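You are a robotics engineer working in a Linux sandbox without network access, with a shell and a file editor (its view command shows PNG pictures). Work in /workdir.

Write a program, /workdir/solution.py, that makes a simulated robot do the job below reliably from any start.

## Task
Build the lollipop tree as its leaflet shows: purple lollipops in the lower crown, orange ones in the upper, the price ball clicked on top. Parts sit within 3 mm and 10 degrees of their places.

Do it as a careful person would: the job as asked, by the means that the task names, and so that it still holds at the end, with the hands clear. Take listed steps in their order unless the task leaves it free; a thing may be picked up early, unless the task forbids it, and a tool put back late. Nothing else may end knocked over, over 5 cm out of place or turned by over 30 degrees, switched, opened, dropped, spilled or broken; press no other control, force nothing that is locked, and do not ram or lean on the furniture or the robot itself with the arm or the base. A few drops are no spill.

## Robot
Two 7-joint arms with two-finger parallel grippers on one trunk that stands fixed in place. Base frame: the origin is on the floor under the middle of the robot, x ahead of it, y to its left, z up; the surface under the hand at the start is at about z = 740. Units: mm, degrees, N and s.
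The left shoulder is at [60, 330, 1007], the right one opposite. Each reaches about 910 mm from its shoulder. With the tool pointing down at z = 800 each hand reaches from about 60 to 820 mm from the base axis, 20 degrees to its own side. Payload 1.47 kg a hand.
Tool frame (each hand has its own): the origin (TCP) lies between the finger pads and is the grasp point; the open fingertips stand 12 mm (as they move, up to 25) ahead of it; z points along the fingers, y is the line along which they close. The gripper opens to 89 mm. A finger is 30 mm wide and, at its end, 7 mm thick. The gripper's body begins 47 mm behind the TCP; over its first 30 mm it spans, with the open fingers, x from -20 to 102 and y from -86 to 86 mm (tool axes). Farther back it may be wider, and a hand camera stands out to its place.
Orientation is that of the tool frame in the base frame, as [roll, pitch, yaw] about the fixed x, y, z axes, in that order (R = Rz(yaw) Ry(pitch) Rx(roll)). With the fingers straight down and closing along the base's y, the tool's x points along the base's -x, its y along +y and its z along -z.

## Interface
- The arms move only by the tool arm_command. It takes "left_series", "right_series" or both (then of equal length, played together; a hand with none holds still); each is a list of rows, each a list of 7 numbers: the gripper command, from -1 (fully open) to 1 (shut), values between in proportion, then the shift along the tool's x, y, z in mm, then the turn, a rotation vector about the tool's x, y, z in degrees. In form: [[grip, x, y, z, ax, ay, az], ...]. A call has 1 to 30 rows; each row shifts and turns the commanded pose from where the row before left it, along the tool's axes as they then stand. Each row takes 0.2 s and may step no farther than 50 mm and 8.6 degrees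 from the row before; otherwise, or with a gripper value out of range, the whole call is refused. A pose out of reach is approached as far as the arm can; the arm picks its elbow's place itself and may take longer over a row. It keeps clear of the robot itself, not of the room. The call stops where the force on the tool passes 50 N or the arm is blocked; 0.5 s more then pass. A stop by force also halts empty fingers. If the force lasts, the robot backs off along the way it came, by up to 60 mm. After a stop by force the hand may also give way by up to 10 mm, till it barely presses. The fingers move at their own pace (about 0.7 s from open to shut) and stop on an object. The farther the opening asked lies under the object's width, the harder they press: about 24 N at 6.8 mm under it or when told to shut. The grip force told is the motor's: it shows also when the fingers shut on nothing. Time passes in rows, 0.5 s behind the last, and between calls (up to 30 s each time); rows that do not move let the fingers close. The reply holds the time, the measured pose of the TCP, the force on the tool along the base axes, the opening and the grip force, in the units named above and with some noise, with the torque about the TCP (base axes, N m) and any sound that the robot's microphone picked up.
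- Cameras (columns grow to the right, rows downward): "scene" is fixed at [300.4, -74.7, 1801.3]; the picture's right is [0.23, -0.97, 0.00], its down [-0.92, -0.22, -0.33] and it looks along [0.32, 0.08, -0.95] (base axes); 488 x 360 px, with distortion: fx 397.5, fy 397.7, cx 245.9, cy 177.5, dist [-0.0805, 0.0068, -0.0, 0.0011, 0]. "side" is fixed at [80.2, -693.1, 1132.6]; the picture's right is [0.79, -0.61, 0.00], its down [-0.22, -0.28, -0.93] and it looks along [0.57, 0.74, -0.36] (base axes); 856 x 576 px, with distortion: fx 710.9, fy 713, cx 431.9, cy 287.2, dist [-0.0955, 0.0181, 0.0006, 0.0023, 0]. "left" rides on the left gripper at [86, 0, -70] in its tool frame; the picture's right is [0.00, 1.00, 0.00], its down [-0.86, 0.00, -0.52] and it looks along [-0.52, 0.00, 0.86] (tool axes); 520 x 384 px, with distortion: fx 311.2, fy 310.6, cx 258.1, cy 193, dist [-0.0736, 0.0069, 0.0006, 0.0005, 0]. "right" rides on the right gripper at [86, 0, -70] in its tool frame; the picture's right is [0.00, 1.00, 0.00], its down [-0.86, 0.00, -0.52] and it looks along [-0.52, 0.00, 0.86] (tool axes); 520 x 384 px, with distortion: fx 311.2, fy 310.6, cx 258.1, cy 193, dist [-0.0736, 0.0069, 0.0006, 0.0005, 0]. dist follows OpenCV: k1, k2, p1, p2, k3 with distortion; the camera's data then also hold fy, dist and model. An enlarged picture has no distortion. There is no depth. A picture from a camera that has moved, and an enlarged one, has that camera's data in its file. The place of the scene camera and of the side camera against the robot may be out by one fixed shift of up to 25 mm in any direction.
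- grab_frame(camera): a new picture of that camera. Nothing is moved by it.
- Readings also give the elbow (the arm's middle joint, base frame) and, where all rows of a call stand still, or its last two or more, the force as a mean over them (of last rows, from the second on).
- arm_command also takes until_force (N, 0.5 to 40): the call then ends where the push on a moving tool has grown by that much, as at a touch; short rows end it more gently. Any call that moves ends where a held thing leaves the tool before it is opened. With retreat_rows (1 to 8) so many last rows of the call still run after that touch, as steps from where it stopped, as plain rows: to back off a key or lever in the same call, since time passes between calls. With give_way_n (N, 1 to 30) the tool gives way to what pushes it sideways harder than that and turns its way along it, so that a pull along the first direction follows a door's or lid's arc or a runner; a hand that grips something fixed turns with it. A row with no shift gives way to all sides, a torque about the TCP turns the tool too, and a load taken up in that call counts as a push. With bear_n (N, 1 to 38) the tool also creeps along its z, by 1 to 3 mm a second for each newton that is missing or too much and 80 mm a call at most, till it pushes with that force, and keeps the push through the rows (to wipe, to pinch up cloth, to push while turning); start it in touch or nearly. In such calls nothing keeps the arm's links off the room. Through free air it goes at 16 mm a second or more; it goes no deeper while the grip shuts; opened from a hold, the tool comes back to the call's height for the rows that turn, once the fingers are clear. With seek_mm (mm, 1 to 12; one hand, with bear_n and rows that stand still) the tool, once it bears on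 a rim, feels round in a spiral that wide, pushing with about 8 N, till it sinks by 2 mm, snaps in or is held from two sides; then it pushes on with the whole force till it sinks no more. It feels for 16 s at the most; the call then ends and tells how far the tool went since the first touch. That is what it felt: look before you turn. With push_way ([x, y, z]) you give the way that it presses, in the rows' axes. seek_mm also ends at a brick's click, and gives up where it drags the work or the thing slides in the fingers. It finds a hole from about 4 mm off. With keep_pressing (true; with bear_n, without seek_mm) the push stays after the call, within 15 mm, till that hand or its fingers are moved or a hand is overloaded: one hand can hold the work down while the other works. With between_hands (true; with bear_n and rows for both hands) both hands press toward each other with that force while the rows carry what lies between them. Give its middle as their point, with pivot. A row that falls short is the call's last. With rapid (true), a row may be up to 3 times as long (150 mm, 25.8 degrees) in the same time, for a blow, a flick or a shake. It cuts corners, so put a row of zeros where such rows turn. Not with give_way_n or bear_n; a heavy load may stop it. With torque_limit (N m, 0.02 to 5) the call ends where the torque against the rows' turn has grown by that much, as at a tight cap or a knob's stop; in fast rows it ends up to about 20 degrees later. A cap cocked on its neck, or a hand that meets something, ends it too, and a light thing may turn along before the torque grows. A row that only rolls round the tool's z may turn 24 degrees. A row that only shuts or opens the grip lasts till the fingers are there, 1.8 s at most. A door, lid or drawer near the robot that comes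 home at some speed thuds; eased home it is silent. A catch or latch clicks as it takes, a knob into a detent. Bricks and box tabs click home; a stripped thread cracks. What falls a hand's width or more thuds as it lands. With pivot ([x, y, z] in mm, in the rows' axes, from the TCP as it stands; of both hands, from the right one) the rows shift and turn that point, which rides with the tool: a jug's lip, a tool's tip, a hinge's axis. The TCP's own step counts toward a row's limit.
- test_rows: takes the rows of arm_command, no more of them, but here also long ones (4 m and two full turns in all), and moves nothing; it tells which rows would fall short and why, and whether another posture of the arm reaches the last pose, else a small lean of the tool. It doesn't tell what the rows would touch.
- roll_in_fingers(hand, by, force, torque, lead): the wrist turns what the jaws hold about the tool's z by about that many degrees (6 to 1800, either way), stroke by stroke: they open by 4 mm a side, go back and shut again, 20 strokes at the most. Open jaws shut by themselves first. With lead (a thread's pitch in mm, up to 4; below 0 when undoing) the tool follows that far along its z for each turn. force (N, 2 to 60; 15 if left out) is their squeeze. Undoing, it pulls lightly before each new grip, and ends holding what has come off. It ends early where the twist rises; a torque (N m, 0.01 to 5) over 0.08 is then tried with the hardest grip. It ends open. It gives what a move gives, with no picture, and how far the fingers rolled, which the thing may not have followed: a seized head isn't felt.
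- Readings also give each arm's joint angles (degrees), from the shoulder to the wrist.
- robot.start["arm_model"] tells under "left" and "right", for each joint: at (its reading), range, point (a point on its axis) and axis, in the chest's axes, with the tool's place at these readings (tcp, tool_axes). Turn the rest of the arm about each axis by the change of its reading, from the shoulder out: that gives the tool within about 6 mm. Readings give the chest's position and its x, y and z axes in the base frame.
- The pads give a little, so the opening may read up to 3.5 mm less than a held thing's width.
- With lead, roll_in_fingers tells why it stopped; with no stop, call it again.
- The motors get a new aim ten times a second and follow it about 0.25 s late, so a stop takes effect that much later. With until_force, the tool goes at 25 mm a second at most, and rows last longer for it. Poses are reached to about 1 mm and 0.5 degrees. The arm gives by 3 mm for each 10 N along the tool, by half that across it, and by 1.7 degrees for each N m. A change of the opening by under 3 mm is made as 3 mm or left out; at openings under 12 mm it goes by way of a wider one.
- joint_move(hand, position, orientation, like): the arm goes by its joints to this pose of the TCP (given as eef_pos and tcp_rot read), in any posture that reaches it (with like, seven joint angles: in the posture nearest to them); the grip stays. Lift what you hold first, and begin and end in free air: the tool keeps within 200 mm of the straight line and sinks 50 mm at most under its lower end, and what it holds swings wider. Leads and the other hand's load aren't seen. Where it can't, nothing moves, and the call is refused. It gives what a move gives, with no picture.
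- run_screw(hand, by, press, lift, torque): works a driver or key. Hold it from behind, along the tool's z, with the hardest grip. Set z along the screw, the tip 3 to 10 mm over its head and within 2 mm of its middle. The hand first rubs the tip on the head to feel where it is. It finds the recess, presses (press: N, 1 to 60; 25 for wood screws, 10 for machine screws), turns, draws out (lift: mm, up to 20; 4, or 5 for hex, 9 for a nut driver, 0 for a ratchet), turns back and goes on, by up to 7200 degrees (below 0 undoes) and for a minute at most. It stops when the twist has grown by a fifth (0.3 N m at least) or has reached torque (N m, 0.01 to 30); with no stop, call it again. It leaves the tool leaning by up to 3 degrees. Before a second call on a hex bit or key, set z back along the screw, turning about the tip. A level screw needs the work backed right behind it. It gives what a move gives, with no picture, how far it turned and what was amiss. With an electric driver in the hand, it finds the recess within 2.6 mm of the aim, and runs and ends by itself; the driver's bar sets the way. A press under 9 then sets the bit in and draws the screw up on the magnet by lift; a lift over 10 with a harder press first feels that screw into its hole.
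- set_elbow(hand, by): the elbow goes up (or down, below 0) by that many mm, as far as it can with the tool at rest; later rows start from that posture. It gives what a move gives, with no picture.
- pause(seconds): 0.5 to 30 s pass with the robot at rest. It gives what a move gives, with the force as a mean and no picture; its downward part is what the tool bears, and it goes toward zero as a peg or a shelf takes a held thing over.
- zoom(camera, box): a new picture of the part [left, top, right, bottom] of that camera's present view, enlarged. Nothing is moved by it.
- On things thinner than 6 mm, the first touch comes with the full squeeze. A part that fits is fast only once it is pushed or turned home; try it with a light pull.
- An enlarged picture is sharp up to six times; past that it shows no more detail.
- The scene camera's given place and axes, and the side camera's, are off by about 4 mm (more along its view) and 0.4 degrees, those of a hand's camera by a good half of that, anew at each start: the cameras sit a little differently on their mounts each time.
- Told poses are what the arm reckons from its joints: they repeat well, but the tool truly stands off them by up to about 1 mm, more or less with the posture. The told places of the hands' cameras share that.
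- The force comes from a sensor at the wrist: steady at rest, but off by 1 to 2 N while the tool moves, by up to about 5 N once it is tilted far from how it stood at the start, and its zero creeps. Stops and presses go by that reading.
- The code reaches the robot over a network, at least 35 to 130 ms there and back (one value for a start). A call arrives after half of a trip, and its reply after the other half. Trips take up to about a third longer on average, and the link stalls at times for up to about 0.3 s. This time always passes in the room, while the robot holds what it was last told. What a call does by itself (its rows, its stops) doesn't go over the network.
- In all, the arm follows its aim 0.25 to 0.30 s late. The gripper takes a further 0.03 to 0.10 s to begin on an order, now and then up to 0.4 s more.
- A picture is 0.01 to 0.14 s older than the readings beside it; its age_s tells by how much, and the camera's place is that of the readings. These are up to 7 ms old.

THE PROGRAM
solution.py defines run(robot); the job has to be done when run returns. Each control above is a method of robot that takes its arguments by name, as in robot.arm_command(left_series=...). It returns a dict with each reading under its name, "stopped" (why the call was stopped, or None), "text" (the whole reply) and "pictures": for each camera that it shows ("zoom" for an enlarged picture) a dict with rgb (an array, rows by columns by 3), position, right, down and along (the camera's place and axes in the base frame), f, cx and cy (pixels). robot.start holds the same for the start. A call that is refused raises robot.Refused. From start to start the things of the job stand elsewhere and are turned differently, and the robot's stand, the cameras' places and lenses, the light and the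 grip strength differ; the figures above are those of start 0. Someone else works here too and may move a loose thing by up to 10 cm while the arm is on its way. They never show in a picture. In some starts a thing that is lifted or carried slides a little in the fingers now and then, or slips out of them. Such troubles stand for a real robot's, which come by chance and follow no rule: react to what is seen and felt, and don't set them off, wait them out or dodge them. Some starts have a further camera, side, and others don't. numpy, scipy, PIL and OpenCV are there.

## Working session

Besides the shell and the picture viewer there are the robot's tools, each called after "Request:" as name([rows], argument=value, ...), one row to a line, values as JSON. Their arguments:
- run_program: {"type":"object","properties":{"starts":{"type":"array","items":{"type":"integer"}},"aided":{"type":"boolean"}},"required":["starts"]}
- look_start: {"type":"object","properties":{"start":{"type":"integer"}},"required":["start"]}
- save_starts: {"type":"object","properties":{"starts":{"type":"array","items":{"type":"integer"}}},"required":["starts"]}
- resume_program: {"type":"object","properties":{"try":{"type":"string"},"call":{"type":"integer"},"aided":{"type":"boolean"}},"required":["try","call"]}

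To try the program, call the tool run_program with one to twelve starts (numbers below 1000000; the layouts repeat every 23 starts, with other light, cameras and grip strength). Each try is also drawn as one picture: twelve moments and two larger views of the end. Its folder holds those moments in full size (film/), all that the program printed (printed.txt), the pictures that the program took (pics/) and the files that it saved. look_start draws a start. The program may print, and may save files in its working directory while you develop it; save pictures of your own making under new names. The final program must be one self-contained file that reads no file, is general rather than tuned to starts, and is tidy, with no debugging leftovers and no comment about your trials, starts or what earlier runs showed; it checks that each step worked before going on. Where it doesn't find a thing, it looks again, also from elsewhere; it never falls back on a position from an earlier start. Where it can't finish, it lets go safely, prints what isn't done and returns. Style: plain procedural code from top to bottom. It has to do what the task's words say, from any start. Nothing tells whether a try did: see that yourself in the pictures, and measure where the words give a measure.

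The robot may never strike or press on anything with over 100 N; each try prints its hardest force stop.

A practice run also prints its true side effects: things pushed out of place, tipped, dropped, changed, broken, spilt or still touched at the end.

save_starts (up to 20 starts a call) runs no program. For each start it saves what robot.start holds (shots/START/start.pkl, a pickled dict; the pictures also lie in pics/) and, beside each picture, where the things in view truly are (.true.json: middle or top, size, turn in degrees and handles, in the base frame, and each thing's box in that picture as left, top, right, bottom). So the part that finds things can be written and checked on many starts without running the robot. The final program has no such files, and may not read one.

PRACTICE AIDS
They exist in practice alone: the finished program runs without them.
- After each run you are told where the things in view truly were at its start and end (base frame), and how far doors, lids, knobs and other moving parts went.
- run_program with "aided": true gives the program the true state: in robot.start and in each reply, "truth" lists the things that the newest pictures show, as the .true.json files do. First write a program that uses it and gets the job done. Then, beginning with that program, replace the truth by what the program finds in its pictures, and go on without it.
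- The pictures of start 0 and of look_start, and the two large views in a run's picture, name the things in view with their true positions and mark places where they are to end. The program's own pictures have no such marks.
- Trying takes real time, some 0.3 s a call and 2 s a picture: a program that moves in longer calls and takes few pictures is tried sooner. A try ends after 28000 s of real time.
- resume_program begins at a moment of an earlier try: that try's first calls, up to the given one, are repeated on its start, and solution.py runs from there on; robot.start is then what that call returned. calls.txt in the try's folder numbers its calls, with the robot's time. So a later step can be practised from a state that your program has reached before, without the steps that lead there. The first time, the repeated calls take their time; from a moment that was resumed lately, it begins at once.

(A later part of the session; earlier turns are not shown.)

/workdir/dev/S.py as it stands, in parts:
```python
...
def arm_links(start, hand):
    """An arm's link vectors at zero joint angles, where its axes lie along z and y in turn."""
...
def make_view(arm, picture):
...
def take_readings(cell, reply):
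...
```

Request:
run_program(starts=[1,3,4,5,6,7,8,9,10,11], aided=true)

```text
start 1: the program ran to its end; ended at 45 s after 47 calls; force stops 0; side effects: none; picture: runs/007_start1/film.png
truly, at the start (base frame, mm): black tree stand middle [575.0, -40.0, 817.0], turned -90.0 degrees; wide crown middle [687.0, 142.0, 761.0], turned 98.0 degrees; lollipop middle [387.0, 100.0, 748.0], turned 143.0 degrees; lollipop middle [718.0, 294.0, 748.0], turned 103.0 degrees; lollipop middle [406.0, 329.0, 748.0], turned -45.0 degrees; lollipop middle [417.0, -27.0, 748.0], turned 50.0 degrees; lollipop middle [731.0, -128.0, 748.0], turned 1.0 degrees; narrow crown middle [362.0, -129.0, 761.0], turned 79.0 degrees; lollipop middle [421.0, 135.0, 748.0], turned -162.0 degrees; lollipop middle [484.0, 321.0, 748.0], turned 152.0 degrees; lollipop middle [640.0, -178.0, 748.0], turned 34.0 degrees; lollipop middle [472.0, -465.0, 748.0], turned 87.0 degrees; lollipop middle [651.0, -277.0, 748.0], turned -61.0 degrees; white spacer middle [550.0, 422.0, 755.0], turned 68.0 degrees; red price ball middle [444.0, -109.0, 764.0], turned -175.0 degrees; wooden lollipop rack middle [540.0, 205.0, 756.0], turned -90.0 degrees
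truly, at the end (base frame, mm): black tree stand middle [575.0, -40.0, 817.0], turned -90.0 degrees; wide crown middle [687.0, 142.0, 761.0], turned 98.0 degrees; lollipop middle [387.0, 100.0, 748.0], turned 143.0 degrees; lollipop middle [718.0, 294.0, 748.0], turned 103.0 degrees; lollipop middle [406.0, 329.0, 748.0], turned -45.0 degrees; lollipop middle [417.0, -27.0, 748.0], turned 50.0 degrees; lollipop middle [731.0, -128.0, 748.0], turned 1.0 degrees; narrow crown middle [362.0, -129.0, 761.0], turned 79.0 degrees; lollipop middle [421.0, 135.0, 748.0], turned -162.0 degrees; lollipop middle [484.0, 321.0, 748.0], turned 152.0 degrees; lollipop middle [640.0, -178.0, 748.0], turned 34.0 degrees; lollipop middle [472.0, -465.0, 748.0], turned 87.0 degrees; lollipop middle [651.0, -277.0, 748.0], turned -61.0 degrees; white spacer middle [550.0, 422.0, 755.0], turned 68.0 degrees; red price ball middle [444.0, -109.0, 764.0], turned -175.0 degrees; wooden lollipop rack middle [540.0, -285.0, 756.0], turned -90.0 degrees
0 0 0 0 stand end [[575.0, -40.0, 817.0]] [575.0, -40.0, 817.0]

start 3: the program ran to its end; ended at 41 s after 46 calls; force stops 0; side effects: none; picture: runs/007_start3/film.png
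truly, at the start (base frame, mm): black tree stand middle [625.0, 160.0, 817.0], turned -90.0 degrees; wide crown middle [388.0, 427.0, 761.0], turned 162.0 degrees; lollipop middle [681.0, 435.0, 748.0], turned 70.0 degrees; lollipop middle [811.0, 425.0, 748.0], turned -14.0 degrees; lollipop middle [647.0, 605.0, 748.0], turned -16.0 degrees; lollipop middle [458.0, 6.0, 748.0], turned 91.0 degrees; lollipop middle [487.0, -239.0, 748.0], turned 167.0 degrees; narrow crown middle [751.0, 141.0, 761.0], turned -165.0 degrees; lollipop middle [501.0, 608.0, 748.0], turned -121.0 degrees; lollipop middle [673.0, 5.0, 748.0], turned 170.0 degrees; lollipop middle [699.0, 316.0, 748.0], turned -152.0 degrees; lollipop middle [498.0, 177.0, 748.0], turned -113.0 degrees; lollipop middle [424.0, -125.0, 748.0], turned 135.0 degrees; white spacer middle [884.0, 478.0, 755.0], turned 7.0 degrees; red price ball middle [854.0, -129.0, 757.0], turned -53.0 degrees; wooden lollipop rack middle [590.0, -85.0, 756.0], turned -90.0 degrees
truly, at the end (base frame, mm): black tree stand middle [625.0, 160.0, 817.0], turned -90.0 degrees; wide crown middle [388.0, 427.0, 761.0], turned 162.0 degrees; lollipop middle [681.0, 435.0, 748.0], turned 70.0 degrees; lollipop middle [811.0, 425.0, 748.0], turned -14.0 degrees; lollipop middle [647.0, 605.0, 748.0], turned -16.0 degrees; lollipop middle [458.0, 6.0, 748.0], turned 91.0 degrees; lollipop middle [487.0, -239.0, 748.0], turned 167.0 degrees; narrow crown middle [751.0, 141.0, 761.0], turned -165.0 degrees; lollipop middle [501.0, 608.0, 748.0], turned -121.0 degrees; lollipop middle [673.0, 5.0, 748.0], turned 170.0 degrees; lollipop middle [699.0, 316.0, 748.0], turned -152.0 degrees; lollipop middle [498.0, 177.0, 748.0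], turned -113.0 degrees; lollipop middle [424.0, -125.0, 748.0], turned 135.0 degrees; white spacer middle [884.0, 478.0, 755.0], turned 7.0 degrees; red price ball middle [854.0, -129.0, 757.0], turned -53.0 degrees; thick gum packet middle [591.0, -399.0, 758.0], turned 0.0 degrees
0 0 0 0 stand end [[625.0, 160.0, 817.0]] [625.0, 160.0, 817.0]

start 4: the program ran to its end; ended at 46 s after 48 calls; force stops 0; side effects: none; picture: runs/007_start4/film.png
truly, at the start (base frame, mm): black tree stand middle [575.0, 60.0, 817.0], turned -90.0 degrees; wide crown middle [405.0, 384.0, 761.0], turned 76.0 degrees; lollipop middle [715.0, 90.0, 748.0], turned -114.0 degrees; lollipop middle [751.0, 287.0, 754.0], turned -117.0 degrees; lollipop middle [428.0, 196.0, 748.0], turned -98.0 degrees; lollipop middle [722.0, -143.0, 748.0], turned -145.0 degrees; lollipop middle [637.0, -184.0, 748.0], turned -125.0 degrees; narrow crown middle [706.0, -23.0, 761.0], turned -105.0 degrees; lollipop middle [444.0, 54.0, 748.0], turned -25.0 degrees; lollipop middle [599.0, -89.0, 748.0], turned 36.0 degrees; lollipop middle [452.0, -59.0, 748.0], turned -9.0 degrees; lollipop middle [583.0, -228.0, 748.0], turned 176.0 degrees; lollipop middle [789.0, -264.0, 748.0], turned -167.0 degrees; white spacer middle [505.0, 538.0, 755.0], turned -93.0 degrees; red price ball middle [457.0, -405.0, 764.0], turned -156.0 degrees; wooden lollipop rack middle [540.0, -185.0, 756.0], turned -90.0 degrees
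truly, at the end (base frame, mm): black tree stand middle [575.0, 60.0, 817.0], turned -90.0 degrees; wide crown middle [405.0, 384.0, 761.0], turned 76.0 degrees; lollipop middle [715.0, 90.0, 748.0], turned -114.0 degrees; lollipop middle [751.0, 287.0, 754.0], turned -117.0 degrees; lollipop middle [428.0, 196.0, 748.0], turned -98.0 degrees; lollipop middle [722.0, -143.0, 748.0], turned -145.0 degrees; lollipop middle [637.0, -184.0, 748.0], turned -125.0 degrees; narrow crown middle [706.0, -23.0, 761.0], turned -105.0 degrees; lollipop middle [444.0, 54.0, 748.0], turned -25.0 degrees; lollipop middle [599.0, -89.0, 748.0], turned 36.0 degrees; lollipop middle [452.0, -59.0, 748.0], turned -9.0 degrees; lollipop middle [583.0, -228.0, 748.0], turned 176.0 degrees; lollipop middle [789.0, -264.0, 748.0], turned -167.0 degrees; white spacer middle [505.0, 538.0, 755.0], turned -93.0 degrees; red price ball middle [457.0, -405.0, 764.0], turned -156.0 degrees; thick gum packet middle [541.0, -453.0, 758.0], turned 0.0 degrees
0 0 0 0 stand end [[575.0, 60.0, 817.0]] [575.0, 60.0, 817.0]

start 5: the program ran to its end; ended at 41 s after 46 calls; force stops 0; side effects: none; picture: runs/007_start5/film.png
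truly, at the start (base frame, mm): black tree stand middle [691.0, -58.0, 817.0], turned 166.0 degrees; wide crown middle [755.0, 364.0, 761.0], turned 67.0 degrees; lollipop middle [700.0, 184.0, 748.0], turned -51.0 degrees; lollipop middle [436.0, 235.0, 748.0], turned 53.0 degrees; lollipop middle [601.0, 101.0, 748.0], turned 168.0 degrees; lollipop middle [507.0, -162.0, 748.0], turned 159.0 degrees; lollipop middle [376.0, -230.0, 748.0], turned 33.0 degrees; narrow crown middle [685.0, -231.0, 761.0], turned -116.0 degrees; lollipop middle [728.0, 72.0, 748.0], turned -104.0 degrees; lollipop middle [357.0, 18.0, 748.0], turned 173.0 degrees; lollipop middle [632.0, -461.0, 748.0], turned -156.0 degrees; lollipop middle [537.0, -9.0, 748.0], turned 21.0 degrees; lollipop middle [862.0, -323.0, 748.0], turned 67.0 degrees; white spacer middle [627.0, 402.0, 755.0], turned 159.0 degrees; red price ball middle [470.0, -466.0, 764.0], turned -59.0 degrees; wooden lollipop rack middle [540.0, 205.0, 756.0], turned -90.0 degrees
truly, at the end (base frame, mm): black tree stand middle [691.0, -58.0, 817.0], turned 166.0 degrees; wide crown middle [755.0, 364.0, 761.0], turned 67.0 degrees; lollipop middle [700.0, 184.0, 748.0], turned -51.0 degrees; lollipop middle [436.0, 235.0, 748.0], turned 53.0 degrees; lollipop middle [601.0, 101.0, 748.0], turned 168.0 degrees; lollipop middle [507.0, -162.0, 748.0], turned 159.0 degrees; lollipop middle [376.0, -230.0, 748.0], turned 33.0 degrees; narrow crown middle [685.0, -231.0, 761.0], turned -116.0 degrees; lollipop middle [728.0, 72.0, 748.0], turned -104.0 degrees; lollipop middle [357.0, 18.0, 748.0], turned 173.0 degrees; lollipop middle [632.0, -461.0, 748.0], turned -156.0 degrees; lollipop middle [537.0, -9.0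, 748.0], turned 21.0 degrees; lollipop middle [862.0, -323.0, 748.0], turned 67.0 degrees; white spacer middle [627.0, 402.0, 755.0], turned 159.0 degrees; red price ball middle [470.0, -466.0, 764.0], turned -59.0 degrees; wooden lollipop rack middle [540.0, -285.0, 756.0], turned -90.0 degrees
0 0 0 0 stand end [[691.0, -58.0, 817.0]] [691.0, -58.0, 817.0]

start 6: the program ran to its end; ended at 43 s after 46 calls; force stops 0; side effects: none; picture: runs/007_start6/film.png
truly, at the start (base frame, mm): black tree stand middle [541.0, 53.0, 817.0], turned 85.0 degrees; wide crown middle [780.0, 446.0, 761.0], turned 60.0 degrees; lollipop middle [474.0, 408.0, 748.0], turned -11.0 degrees; lollipop middle [753.0, 220.0, 748.0], turned 163.0 degrees; lollipop middle [729.0, 338.0, 748.0], turned 100.0 degrees; lollipop middle [395.0, -68.0, 748.0], turned -6.0 degrees; lollipop middle [728.0, -150.0, 748.0], turned -1.0 degrees; narrow crown middle [687.0, 32.0, 761.0], turned -60.0 degrees; lollipop middle [699.0, 257.0, 748.0], turned 2.0 degrees; lollipop middle [626.0, 252.0, 748.0], turned 43.0 degrees; lollipop middle [602.0, -325.0, 748.0], turned -15.0 degrees; lollipop middle [657.0, -103.0, 748.0], turned -172.0 degrees; lollipop middle [370.0, -204.0, 748.0], turned 142.0 degrees; white spacer middle [437.0, 301.0, 755.0], turned -96.0 degrees; red price ball middle [606.0, -234.0, 764.0], turned 98.0 degrees; wooden lollipop rack middle [540.0, -185.0, 756.0], turned -90.0 degrees
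truly, at the end (base frame, mm): black tree stand middle [541.0, 53.0, 817.0], turned 85.0 degrees; wide crown middle [780.0, 446.0, 761.0], turned 60.0 degrees; lollipop middle [474.0, 408.0, 748.0], turned -11.0 degrees; lollipop middle [753.0, 220.0, 748.0], turned 163.0 degrees; lollipop middle [729.0, 338.0, 748.0], turned 100.0 degrees; lollipop middle [395.0, -68.0, 748.0], turned -6.0 degrees; lollipop middle [728.0, -150.0, 748.0], turned -1.0 degrees; narrow crown middle [687.0, 32.0, 761.0], turned -60.0 degrees; lollipop middle [699.0, 257.0, 748.0], turned 2.0 degrees; lollipop middle [626.0, 252.0, 748.0], turned 43.0 degrees; lollipop middle [602.0, -325.0, 748.0], turned -15.0 degrees; lollipop middle [657.0, -103.0, 748.0], turned -172.0 degrees; lollipop middle [370.0, -204.0, 748.0], turned 142.0 degrees; white spacer middle [437.0, 301.0, 755.0], turned -96.0 degrees; red price ball middle [606.0, -234.0, 764.0], turned 98.0 degrees; thick gum packet middle [541.0, -453.0, 758.0], turned 0.0 degrees
0 0 0 0 stand end [[541.0, 53.0, 817.0]] [541.0, 53.0, 817.0]

start 7: the program ran to its end; ended at 42 s after 46 calls; force stops 0; side effects: none; picture: runs/007_start7/film.png
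truly, at the start (base frame, mm): black tree stand middle [493.0, 111.0, 817.0], turned -177.0 degrees; wide crown middle [716.0, 287.0, 761.0], turned -148.0 degrees; lollipop middle [406.0, 381.0, 748.0], turned 45.0 degrees; lollipop middle [656.0, 129.0, 748.0], turned 35.0 degrees; lollipop middle [406.0, 292.0, 748.0], turned 94.0 degrees; lollipop middle [652.0, -73.0, 748.0], turned 8.0 degrees; lollipop middle [793.0, -67.0, 748.0], turned -111.0 degrees; narrow crown middle [784.0, 157.0, 761.0], turned -105.0 degrees; lollipop middle [387.0, 402.0, 748.0], turned 68.0 degrees; lollipop middle [501.0, -35.0, 748.0], turned 39.0 degrees; lollipop middle [761.0, 43.0, 748.0], turned 165.0 degrees; lollipop middle [661.0, 24.0, 748.0], turned 70.0 degrees; lollipop middle [669.0, -195.0, 748.0], turned 15.0 degrees; white spacer middle [716.0, 409.0, 755.0], turned -8.0 degrees; red price ball middle [713.0, -333.0, 764.0], turned -71.0 degrees; wooden lollipop rack middle [590.0, 355.0, 756.0], turned -90.0 degrees
truly, at the end (base frame, mm): black tree stand middle [493.0, 111.0, 817.0], turned -177.0 degrees; wide crown middle [716.0, 287.0, 761.0], turned -148.0 degrees; lollipop middle [406.0, 381.0, 748.0], turned 45.0 degrees; lollipop middle [656.0, 129.0, 748.0], turned 35.0 degrees; lollipop middle [406.0, 292.0, 748.0], turned 94.0 degrees; lollipop middle [652.0, -73.0, 748.0], turned 8.0 degrees; lollipop middle [793.0, -67.0, 748.0], turned -111.0 degrees; narrow crown middle [784.0, 157.0, 761.0], turned -105.0 degrees; lollipop middle [387.0, 402.0, 748.0], turned 68.0 degrees; lollipop middle [501.0, -35.0, 748.0], turned 39.0 degrees; lollipop middle [761.0, 43.0, 748.0], turned 165.0 degrees; lollipop middle [661.0, 24.0, 748.0], turned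 70.0 degrees; lollipop middle [669.0, -195.0, 748.0], turned 15.0 degrees; white spacer middle [716.0, 409.0, 755.0], turned -8.0 degrees; red price ball middle [713.0, -333.0, 764.0], turned -71.0 degrees; thick gum packet middle [591.0, -403.0, 758.0], turned 0.0 degrees
0 0 0 0 stand end [[493.0, 111.0, 817.0]] [493.0, 111.0, 817.0]

start 8: the program ran to its end; ended at 38 s after 44 calls; force stops 0; side effects: none; picture: runs/007_start8/film.png
truly, at the start (base frame, mm): black tree stand middle [602.0, 43.0, 817.0], turned -92.0 degrees; wide crown middle [720.0, 256.0, 761.0], turned -90.0 degrees; lollipop middle [711.0, 333.0, 748.0], turned -81.0 degrees; lollipop middle [389.0, 304.0, 748.0], turned -56.0 degrees; lollipop middle [742.0, 169.0, 748.0], turned -12.0 degrees; lollipop middle [893.0, -328.0, 748.0], turned -136.0 degrees; lollipop middle [753.0, -93.0, 748.0], turned -89.0 degrees; narrow crown middle [392.0, -66.0, 761.0], turned -72.0 degrees; lollipop middle [652.0, 174.0, 748.0], turned -52.0 degrees; lollipop middle [733.0, 410.0, 748.0], turned 150.0 degrees; lollipop middle [455.0, -287.0, 748.0], turned -161.0 degrees; lollipop middle [762.0, 49.0, 748.0], turned 93.0 degrees; lollipop middle [448.0, -187.0, 748.0], turned 69.0 degrees; white spacer middle [531.0, 448.0, 755.0], turned 105.0 degrees; red price ball middle [658.0, -317.0, 764.0], turned 99.0 degrees; wooden lollipop rack middle [590.0, -185.0, 756.0], turned -90.0 degrees
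truly, at the end (base frame, mm): black tree stand middle [602.0, 43.0, 817.0], turned -92.0 degrees; wide crown middle [720.0, 256.0, 761.0], turned -90.0 degrees; lollipop middle [711.0, 333.0, 748.0], turned -81.0 degrees; lollipop middle [389.0, 304.0, 748.0], turned -56.0 degrees; lollipop middle [742.0, 169.0, 748.0], turned -12.0 degrees; lollipop middle [893.0, -328.0, 748.0], turned -136.0 degrees; lollipop middle [753.0, -93.0, 748.0], turned -89.0 degrees; narrow crown middle [392.0, -66.0, 761.0], turned -72.0 degrees; lollipop middle [652.0, 174.0, 748.0], turned -52.0 degrees; lollipop middle [733.0, 410.0, 748.0], turned 150.0 degrees; lollipop middle [455.0, -287.0, 748.0], turned -161.0 degrees; lollipop middle [762.0, 49.0, 748.0], turned 93.0 degrees; lollipop middle [448.0, -187.0, 748.0], turned 69.0 degrees; white spacer middle [531.0, 448.0, 755.0], turned 105.0 degrees; red price ball middle [658.0, -317.0, 764.0], turned 99.0 degrees; thick gum packet middle [591.0, -453.0, 758.0], turned 0.0 degrees
0 0 0 0 stand end [[602.0, 43.0, 817.0]] [602.0, 43.0, 817.0]

start 9: the program ran to its end; ended at 39 s after 45 calls; force stops 0; side effects: none; picture: runs/007_start9/film.png
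truly, at the start (base frame, mm): black tree stand middle [413.0, 157.0, 817.0], turned -142.0 degrees; wide crown middle [677.0, 315.0, 761.0], turned 86.0 degrees; lollipop middle [355.0, 518.0, 748.0], turned 101.0 degrees; lollipop middle [759.0, 190.0, 748.0], turned 172.0 degrees; lollipop middle [680.0, -40.0, 748.0], turned 62.0 degrees; lollipop middle [329.0, -26.0, 748.0], turned 73.0 degrees; lollipop middle [583.0, 189.0, 748.0], turned -106.0 degrees; narrow crown middle [698.0, 214.0, 761.0], turned -2.0 degrees; lollipop middle [730.0, 484.0, 748.0], turned 2.0 degrees; lollipop middle [639.0, 103.0, 748.0], turned -107.0 degrees; lollipop middle [424.0, -156.0, 748.0], turned 93.0 degrees; lollipop middle [599.0, -181.0, 748.0], turned 19.0 degrees; lollipop middle [795.0, -155.0, 748.0], turned -66.0 degrees; white spacer middle [638.0, 397.0, 755.0], turned 142.0 degrees; red price ball middle [455.0, -13.0, 764.0], turned 153.0 degrees; wooden lollipop rack middle [540.0, -85.0, 756.0], turned -90.0 degrees
truly, at the end (base frame, mm): black tree stand middle [413.0, 157.0, 817.0], turned -142.0 degrees; wide crown middle [677.0, 315.0, 761.0], turned 86.0 degrees; lollipop middle [355.0, 518.0, 748.0], turned 101.0 degrees; lollipop middle [759.0, 190.0, 748.0], turned 172.0 degrees; lollipop middle [680.0, -40.0, 748.0], turned 62.0 degrees; lollipop middle [329.0, -26.0, 748.0], turned 73.0 degrees; lollipop middle [583.0, 189.0, 748.0], turned -106.0 degrees; narrow crown middle [698.0, 214.0, 761.0], turned -2.0 degrees; lollipop middle [730.0, 484.0, 748.0], turned 2.0 degrees; lollipop middle [639.0, 103.0, 748.0], turned -107.0 degrees; lollipop middle [424.0, -156.0, 748.0], turned 93.0 degrees; lollipop middle [599.0, -181.0, 748.0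], turned 19.0 degrees; lollipop middle [795.0, -155.0, 748.0], turned -66.0 degrees; white spacer middle [638.0, 397.0, 755.0], turned 142.0 degrees; red price ball middle [455.0, -13.0, 764.0], turned 153.0 degrees; thick gum packet middle [541.0, -399.0, 758.0], turned 0.0 degrees
0 0 0 0 stand end [[413.0, 157.0, 817.0]] [413.0, 157.0, 817.0]

start 10: the program ran to its end; ended at 37 s after 46 calls; force stops 0; side effects: none; picture: runs/007_start10/film.png
truly, at the start (base frame, mm): black tree stand middle [704.0, -62.0, 817.0], turned 94.0 degrees; wide crown middle [653.0, 423.0, 761.0], turned 46.0 degrees; lollipop middle [624.0, 82.0, 748.0], turned -56.0 degrees; lollipop middle [367.0, 311.0, 748.0], turned -40.0 degrees; lollipop middle [420.0, -27.0, 748.0], turned 28.0 degrees; lollipop middle [350.0, -285.0, 748.0], turned -145.0 degrees; lollipop middle [651.0, -244.0, 748.0], turned -25.0 degrees; narrow crown middle [754.0, -315.0, 761.0], turned 1.0 degrees; lollipop middle [652.0, 239.0, 748.0], turned 22.0 degrees; lollipop middle [590.0, -36.0, 748.0], turned -137.0 degrees; lollipop middle [467.0, 57.0, 748.0], turned 164.0 degrees; lollipop middle [739.0, -203.0, 748.0], turned -5.0 degrees; lollipop middle [754.0, -453.0, 748.0], turned 117.0 degrees; white spacer middle [372.0, 120.0, 755.0], turned 45.0 degrees; red price ball middle [501.0, -86.0, 764.0], turned 152.0 degrees; wooden lollipop rack middle [540.0, 205.0, 756.0], turned -90.0 degrees
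truly, at the end (base frame, mm): black tree stand middle [704.0, -62.0, 817.0], turned 94.0 degrees; wide crown middle [653.0, 423.0, 761.0], turned 46.0 degrees; lollipop middle [624.0, 82.0, 748.0], turned -56.0 degrees; lollipop middle [367.0, 311.0, 748.0], turned -40.0 degrees; lollipop middle [420.0, -27.0, 748.0], turned 28.0 degrees; lollipop middle [350.0, -285.0, 748.0], turned -145.0 degrees; lollipop middle [651.0, -244.0, 748.0], turned -25.0 degrees; narrow crown middle [754.0, -315.0, 761.0], turned 1.0 degrees; lollipop middle [652.0, 239.0, 748.0], turned 22.0 degrees; lollipop middle [590.0, -36.0, 748.0], turned -137.0 degrees; lollipop middle [467.0, 57.0, 748.0], turned 164.0 degrees; lollipop middle [739.0, -203.0, 748.0], turned -5.0 degrees; lollipop middle [754.0, -453.0, 748.0], turned 117.0 degrees; white spacer middle [372.0, 120.0, 755.0], turned 45.0 degrees; red price ball middle [501.0, -86.0, 764.0], turned 152.0 degrees; wooden lollipop rack middle [540.0, -285.0, 756.0], turned -90.0 degrees
1 1 0 0 stand end [[704.0, -62.0, 817.0]] [704.0, -62.0, 817.0]

start 11: the program ran to its end; ended at 44 s after 45 calls; force stops 0; side effects: none; picture: runs/007_start11/film.png
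truly, at the start (base frame, mm): black tree stand middle [613.0, -49.0, 817.0], turned 120.0 degrees; wide crown middle [676.0, 158.0, 761.0], turned -1.0 degrees; lollipop middle [744.0, 274.0, 748.0], turned 164.0 degrees; lollipop middle [756.0, 62.0, 748.0], turned -11.0 degrees; lollipop middle [453.0, 82.0, 748.0], turned -144.0 degrees; lollipop middle [592.0, -276.0, 764.0], turned -21.0 degrees; lollipop middle [749.0, -201.0, 748.0], turned 13.0 degrees; narrow crown middle [655.0, -214.0, 761.0], turned -27.0 degrees; lollipop middle [399.0, 365.0, 748.0], turned -162.0 degrees; lollipop middle [590.0, 149.0, 748.0], turned 9.0 degrees; lollipop middle [480.0, -395.0, 748.0], turned 4.0 degrees; lollipop middle [452.0, -94.0, 748.0], turned 117.0 degrees; lollipop middle [389.0, -215.0, 748.0], turned 141.0 degrees; white spacer middle [670.0, 313.0, 755.0], turned 30.0 degrees; red price ball middle [422.0, -344.0, 764.0], turned 48.0 degrees; wooden lollipop rack middle [540.0, -285.0, 756.0], turned -90.0 degrees
truly, at the end (base frame, mm): black tree stand middle [613.0, -49.0, 817.0], turned 120.0 degrees; wide crown middle [676.0, 158.0, 761.0], turned -1.0 degrees; lollipop middle [744.0, 274.0, 748.0], turned 164.0 degrees; lollipop middle [756.0, 62.0, 748.0], turned -11.0 degrees; lollipop middle [453.0, 82.0, 748.0], turned -144.0 degrees; lollipop middle [592.0, -276.0, 764.0], turned -21.0 degrees; lollipop middle [749.0, -201.0, 748.0], turned 13.0 degrees; narrow crown middle [655.0, -214.0, 761.0], turned -27.0 degrees; lollipop middle [399.0, 365.0, 748.0], turned -162.0 degrees; lollipop middle [590.0, 149.0, 748.0], turned 9.0 degrees; lollipop middle [480.0, -395.0, 748.0], turned 4.0 degrees; lollipop middle [452.0, -94.0, 748.0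], turned 117.0 degrees; lollipop middle [389.0, -215.0, 748.0], turned 141.0 degrees; white spacer middle [670.0, 313.0, 755.0], turned 30.0 degrees; red price ball middle [422.0, -344.0, 764.0], turned 48.0 degrees; wooden lollipop rack middle [540.0, -285.0, 756.0], turned -90.0 degrees
0 0 0 0 stand end [[613.0, -49.0, 817.0]] [613.0, -49.0, 817.0]
```

```bash
cd /workdir && cat > dev/lib1.py <<'E'
import sys,pickle,glob,time; sys.path.insert(0,'/workdir/dev')
from S import *
import S
from PIL import Image
np.set_printoptions(precision=2,suppress=True,linewidth=170)
def load(s):
    f=sorted(glob.glob(f'/workdir/runs/00[67]_start{s}/rec.pkl'))[-1]
    rec,truth=pickle.load(open(f,'rb'))
    st=pickle.load(open(f'/workdir/shots/{s}/start.pkl','rb'))
    cell={'arms':{h:dict(arm_links(st,h),name=h,mount=np.eye(4),load=None) for h in('left','right')},'room':[],'clutter':[],'parts':[],'stand':None}
    take_readings(cell,st)
    for h,a in cell['arms'].items():
        p=[r for r in rec if r[1]==h][0][2]
        a['table colour']=np.median(p['rgb'][20:260,60:-60].reshape(-1,3),0)
    out=[]
    for label,h,p,tool,op in rec:
        a=cell['arms'][h];a['tool']=tool;a['opening']=op
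        v=make_view(a,p);v['hand']=h;v['rgb']=p['rgb'];out.append((label,v))
    return cell,out,truth
def u8(im,g=150): return np.clip(im*g,0,255).astype(np.uint8)
def sheet(ims,cols,out='/tmp/o.png',w=None):
    if w: ims=[cv2.resize(i,(w,int(w*i.shape[0]/i.shape[1])),interpolation=cv2.INTER_AREA) for i in ims]
    H=max(i.shape[0] for i in ims);W=max(i.shape[1] for i in ims);R=-(-len(ims)//cols)
    o=np.zeros((R*H,cols*W,3),np.uint8)
    for k,i in enumerate(ims):
        if i.ndim==2:i=np.dstack([i]*3)
        o[k//cols*H:k//cols*H+i.shape[0],k%cols*W:k%cols*W+i.shape[1]]=i
    Image.fromarray(o).save(out)
E
cat > dev/t11.py <<'E'
from lib1 import *
ims=[]
for s in (1,3,7):
    cell,vs,truth=load(s)
    ims+=[u8(v['image']) for l,v in vs if l[0]=='survey']
sheet(ims,4,w=460)
print([ (t['name'],t['centre'],t['size']) for t in truth if 'loll' not in t['name'] and 'gum' not in t['name']]); print(truth[3])
E
cd dev; python3 t11.py
```

```text
[('black tree stand', [493.0, 111.0, 817.0], [132.0, 132.0, 154.0]), ('wide crown', [716.0, 287.0, 761.0], [92.0, 95.0, 42.0]), ('narrow crown', [784.0, 157.0, 761.0], [65.0, 68.0, 42.0]), ('white spacer', [716.0, 409.0, 755.0], [25.0, 25.0, 30.0]), ('red price ball', [713.0, -333.0, 764.0], [35.0, 35.0, 48.0])]
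{'name': 'lollipop', 'centre': [656.0, 129.0, 748.0], 'size': [25.0, 24.0, 95.0], 'yaw': 35.0, 'tilt': 83, 'foot_top_z': [730.0, 766.0]}
```

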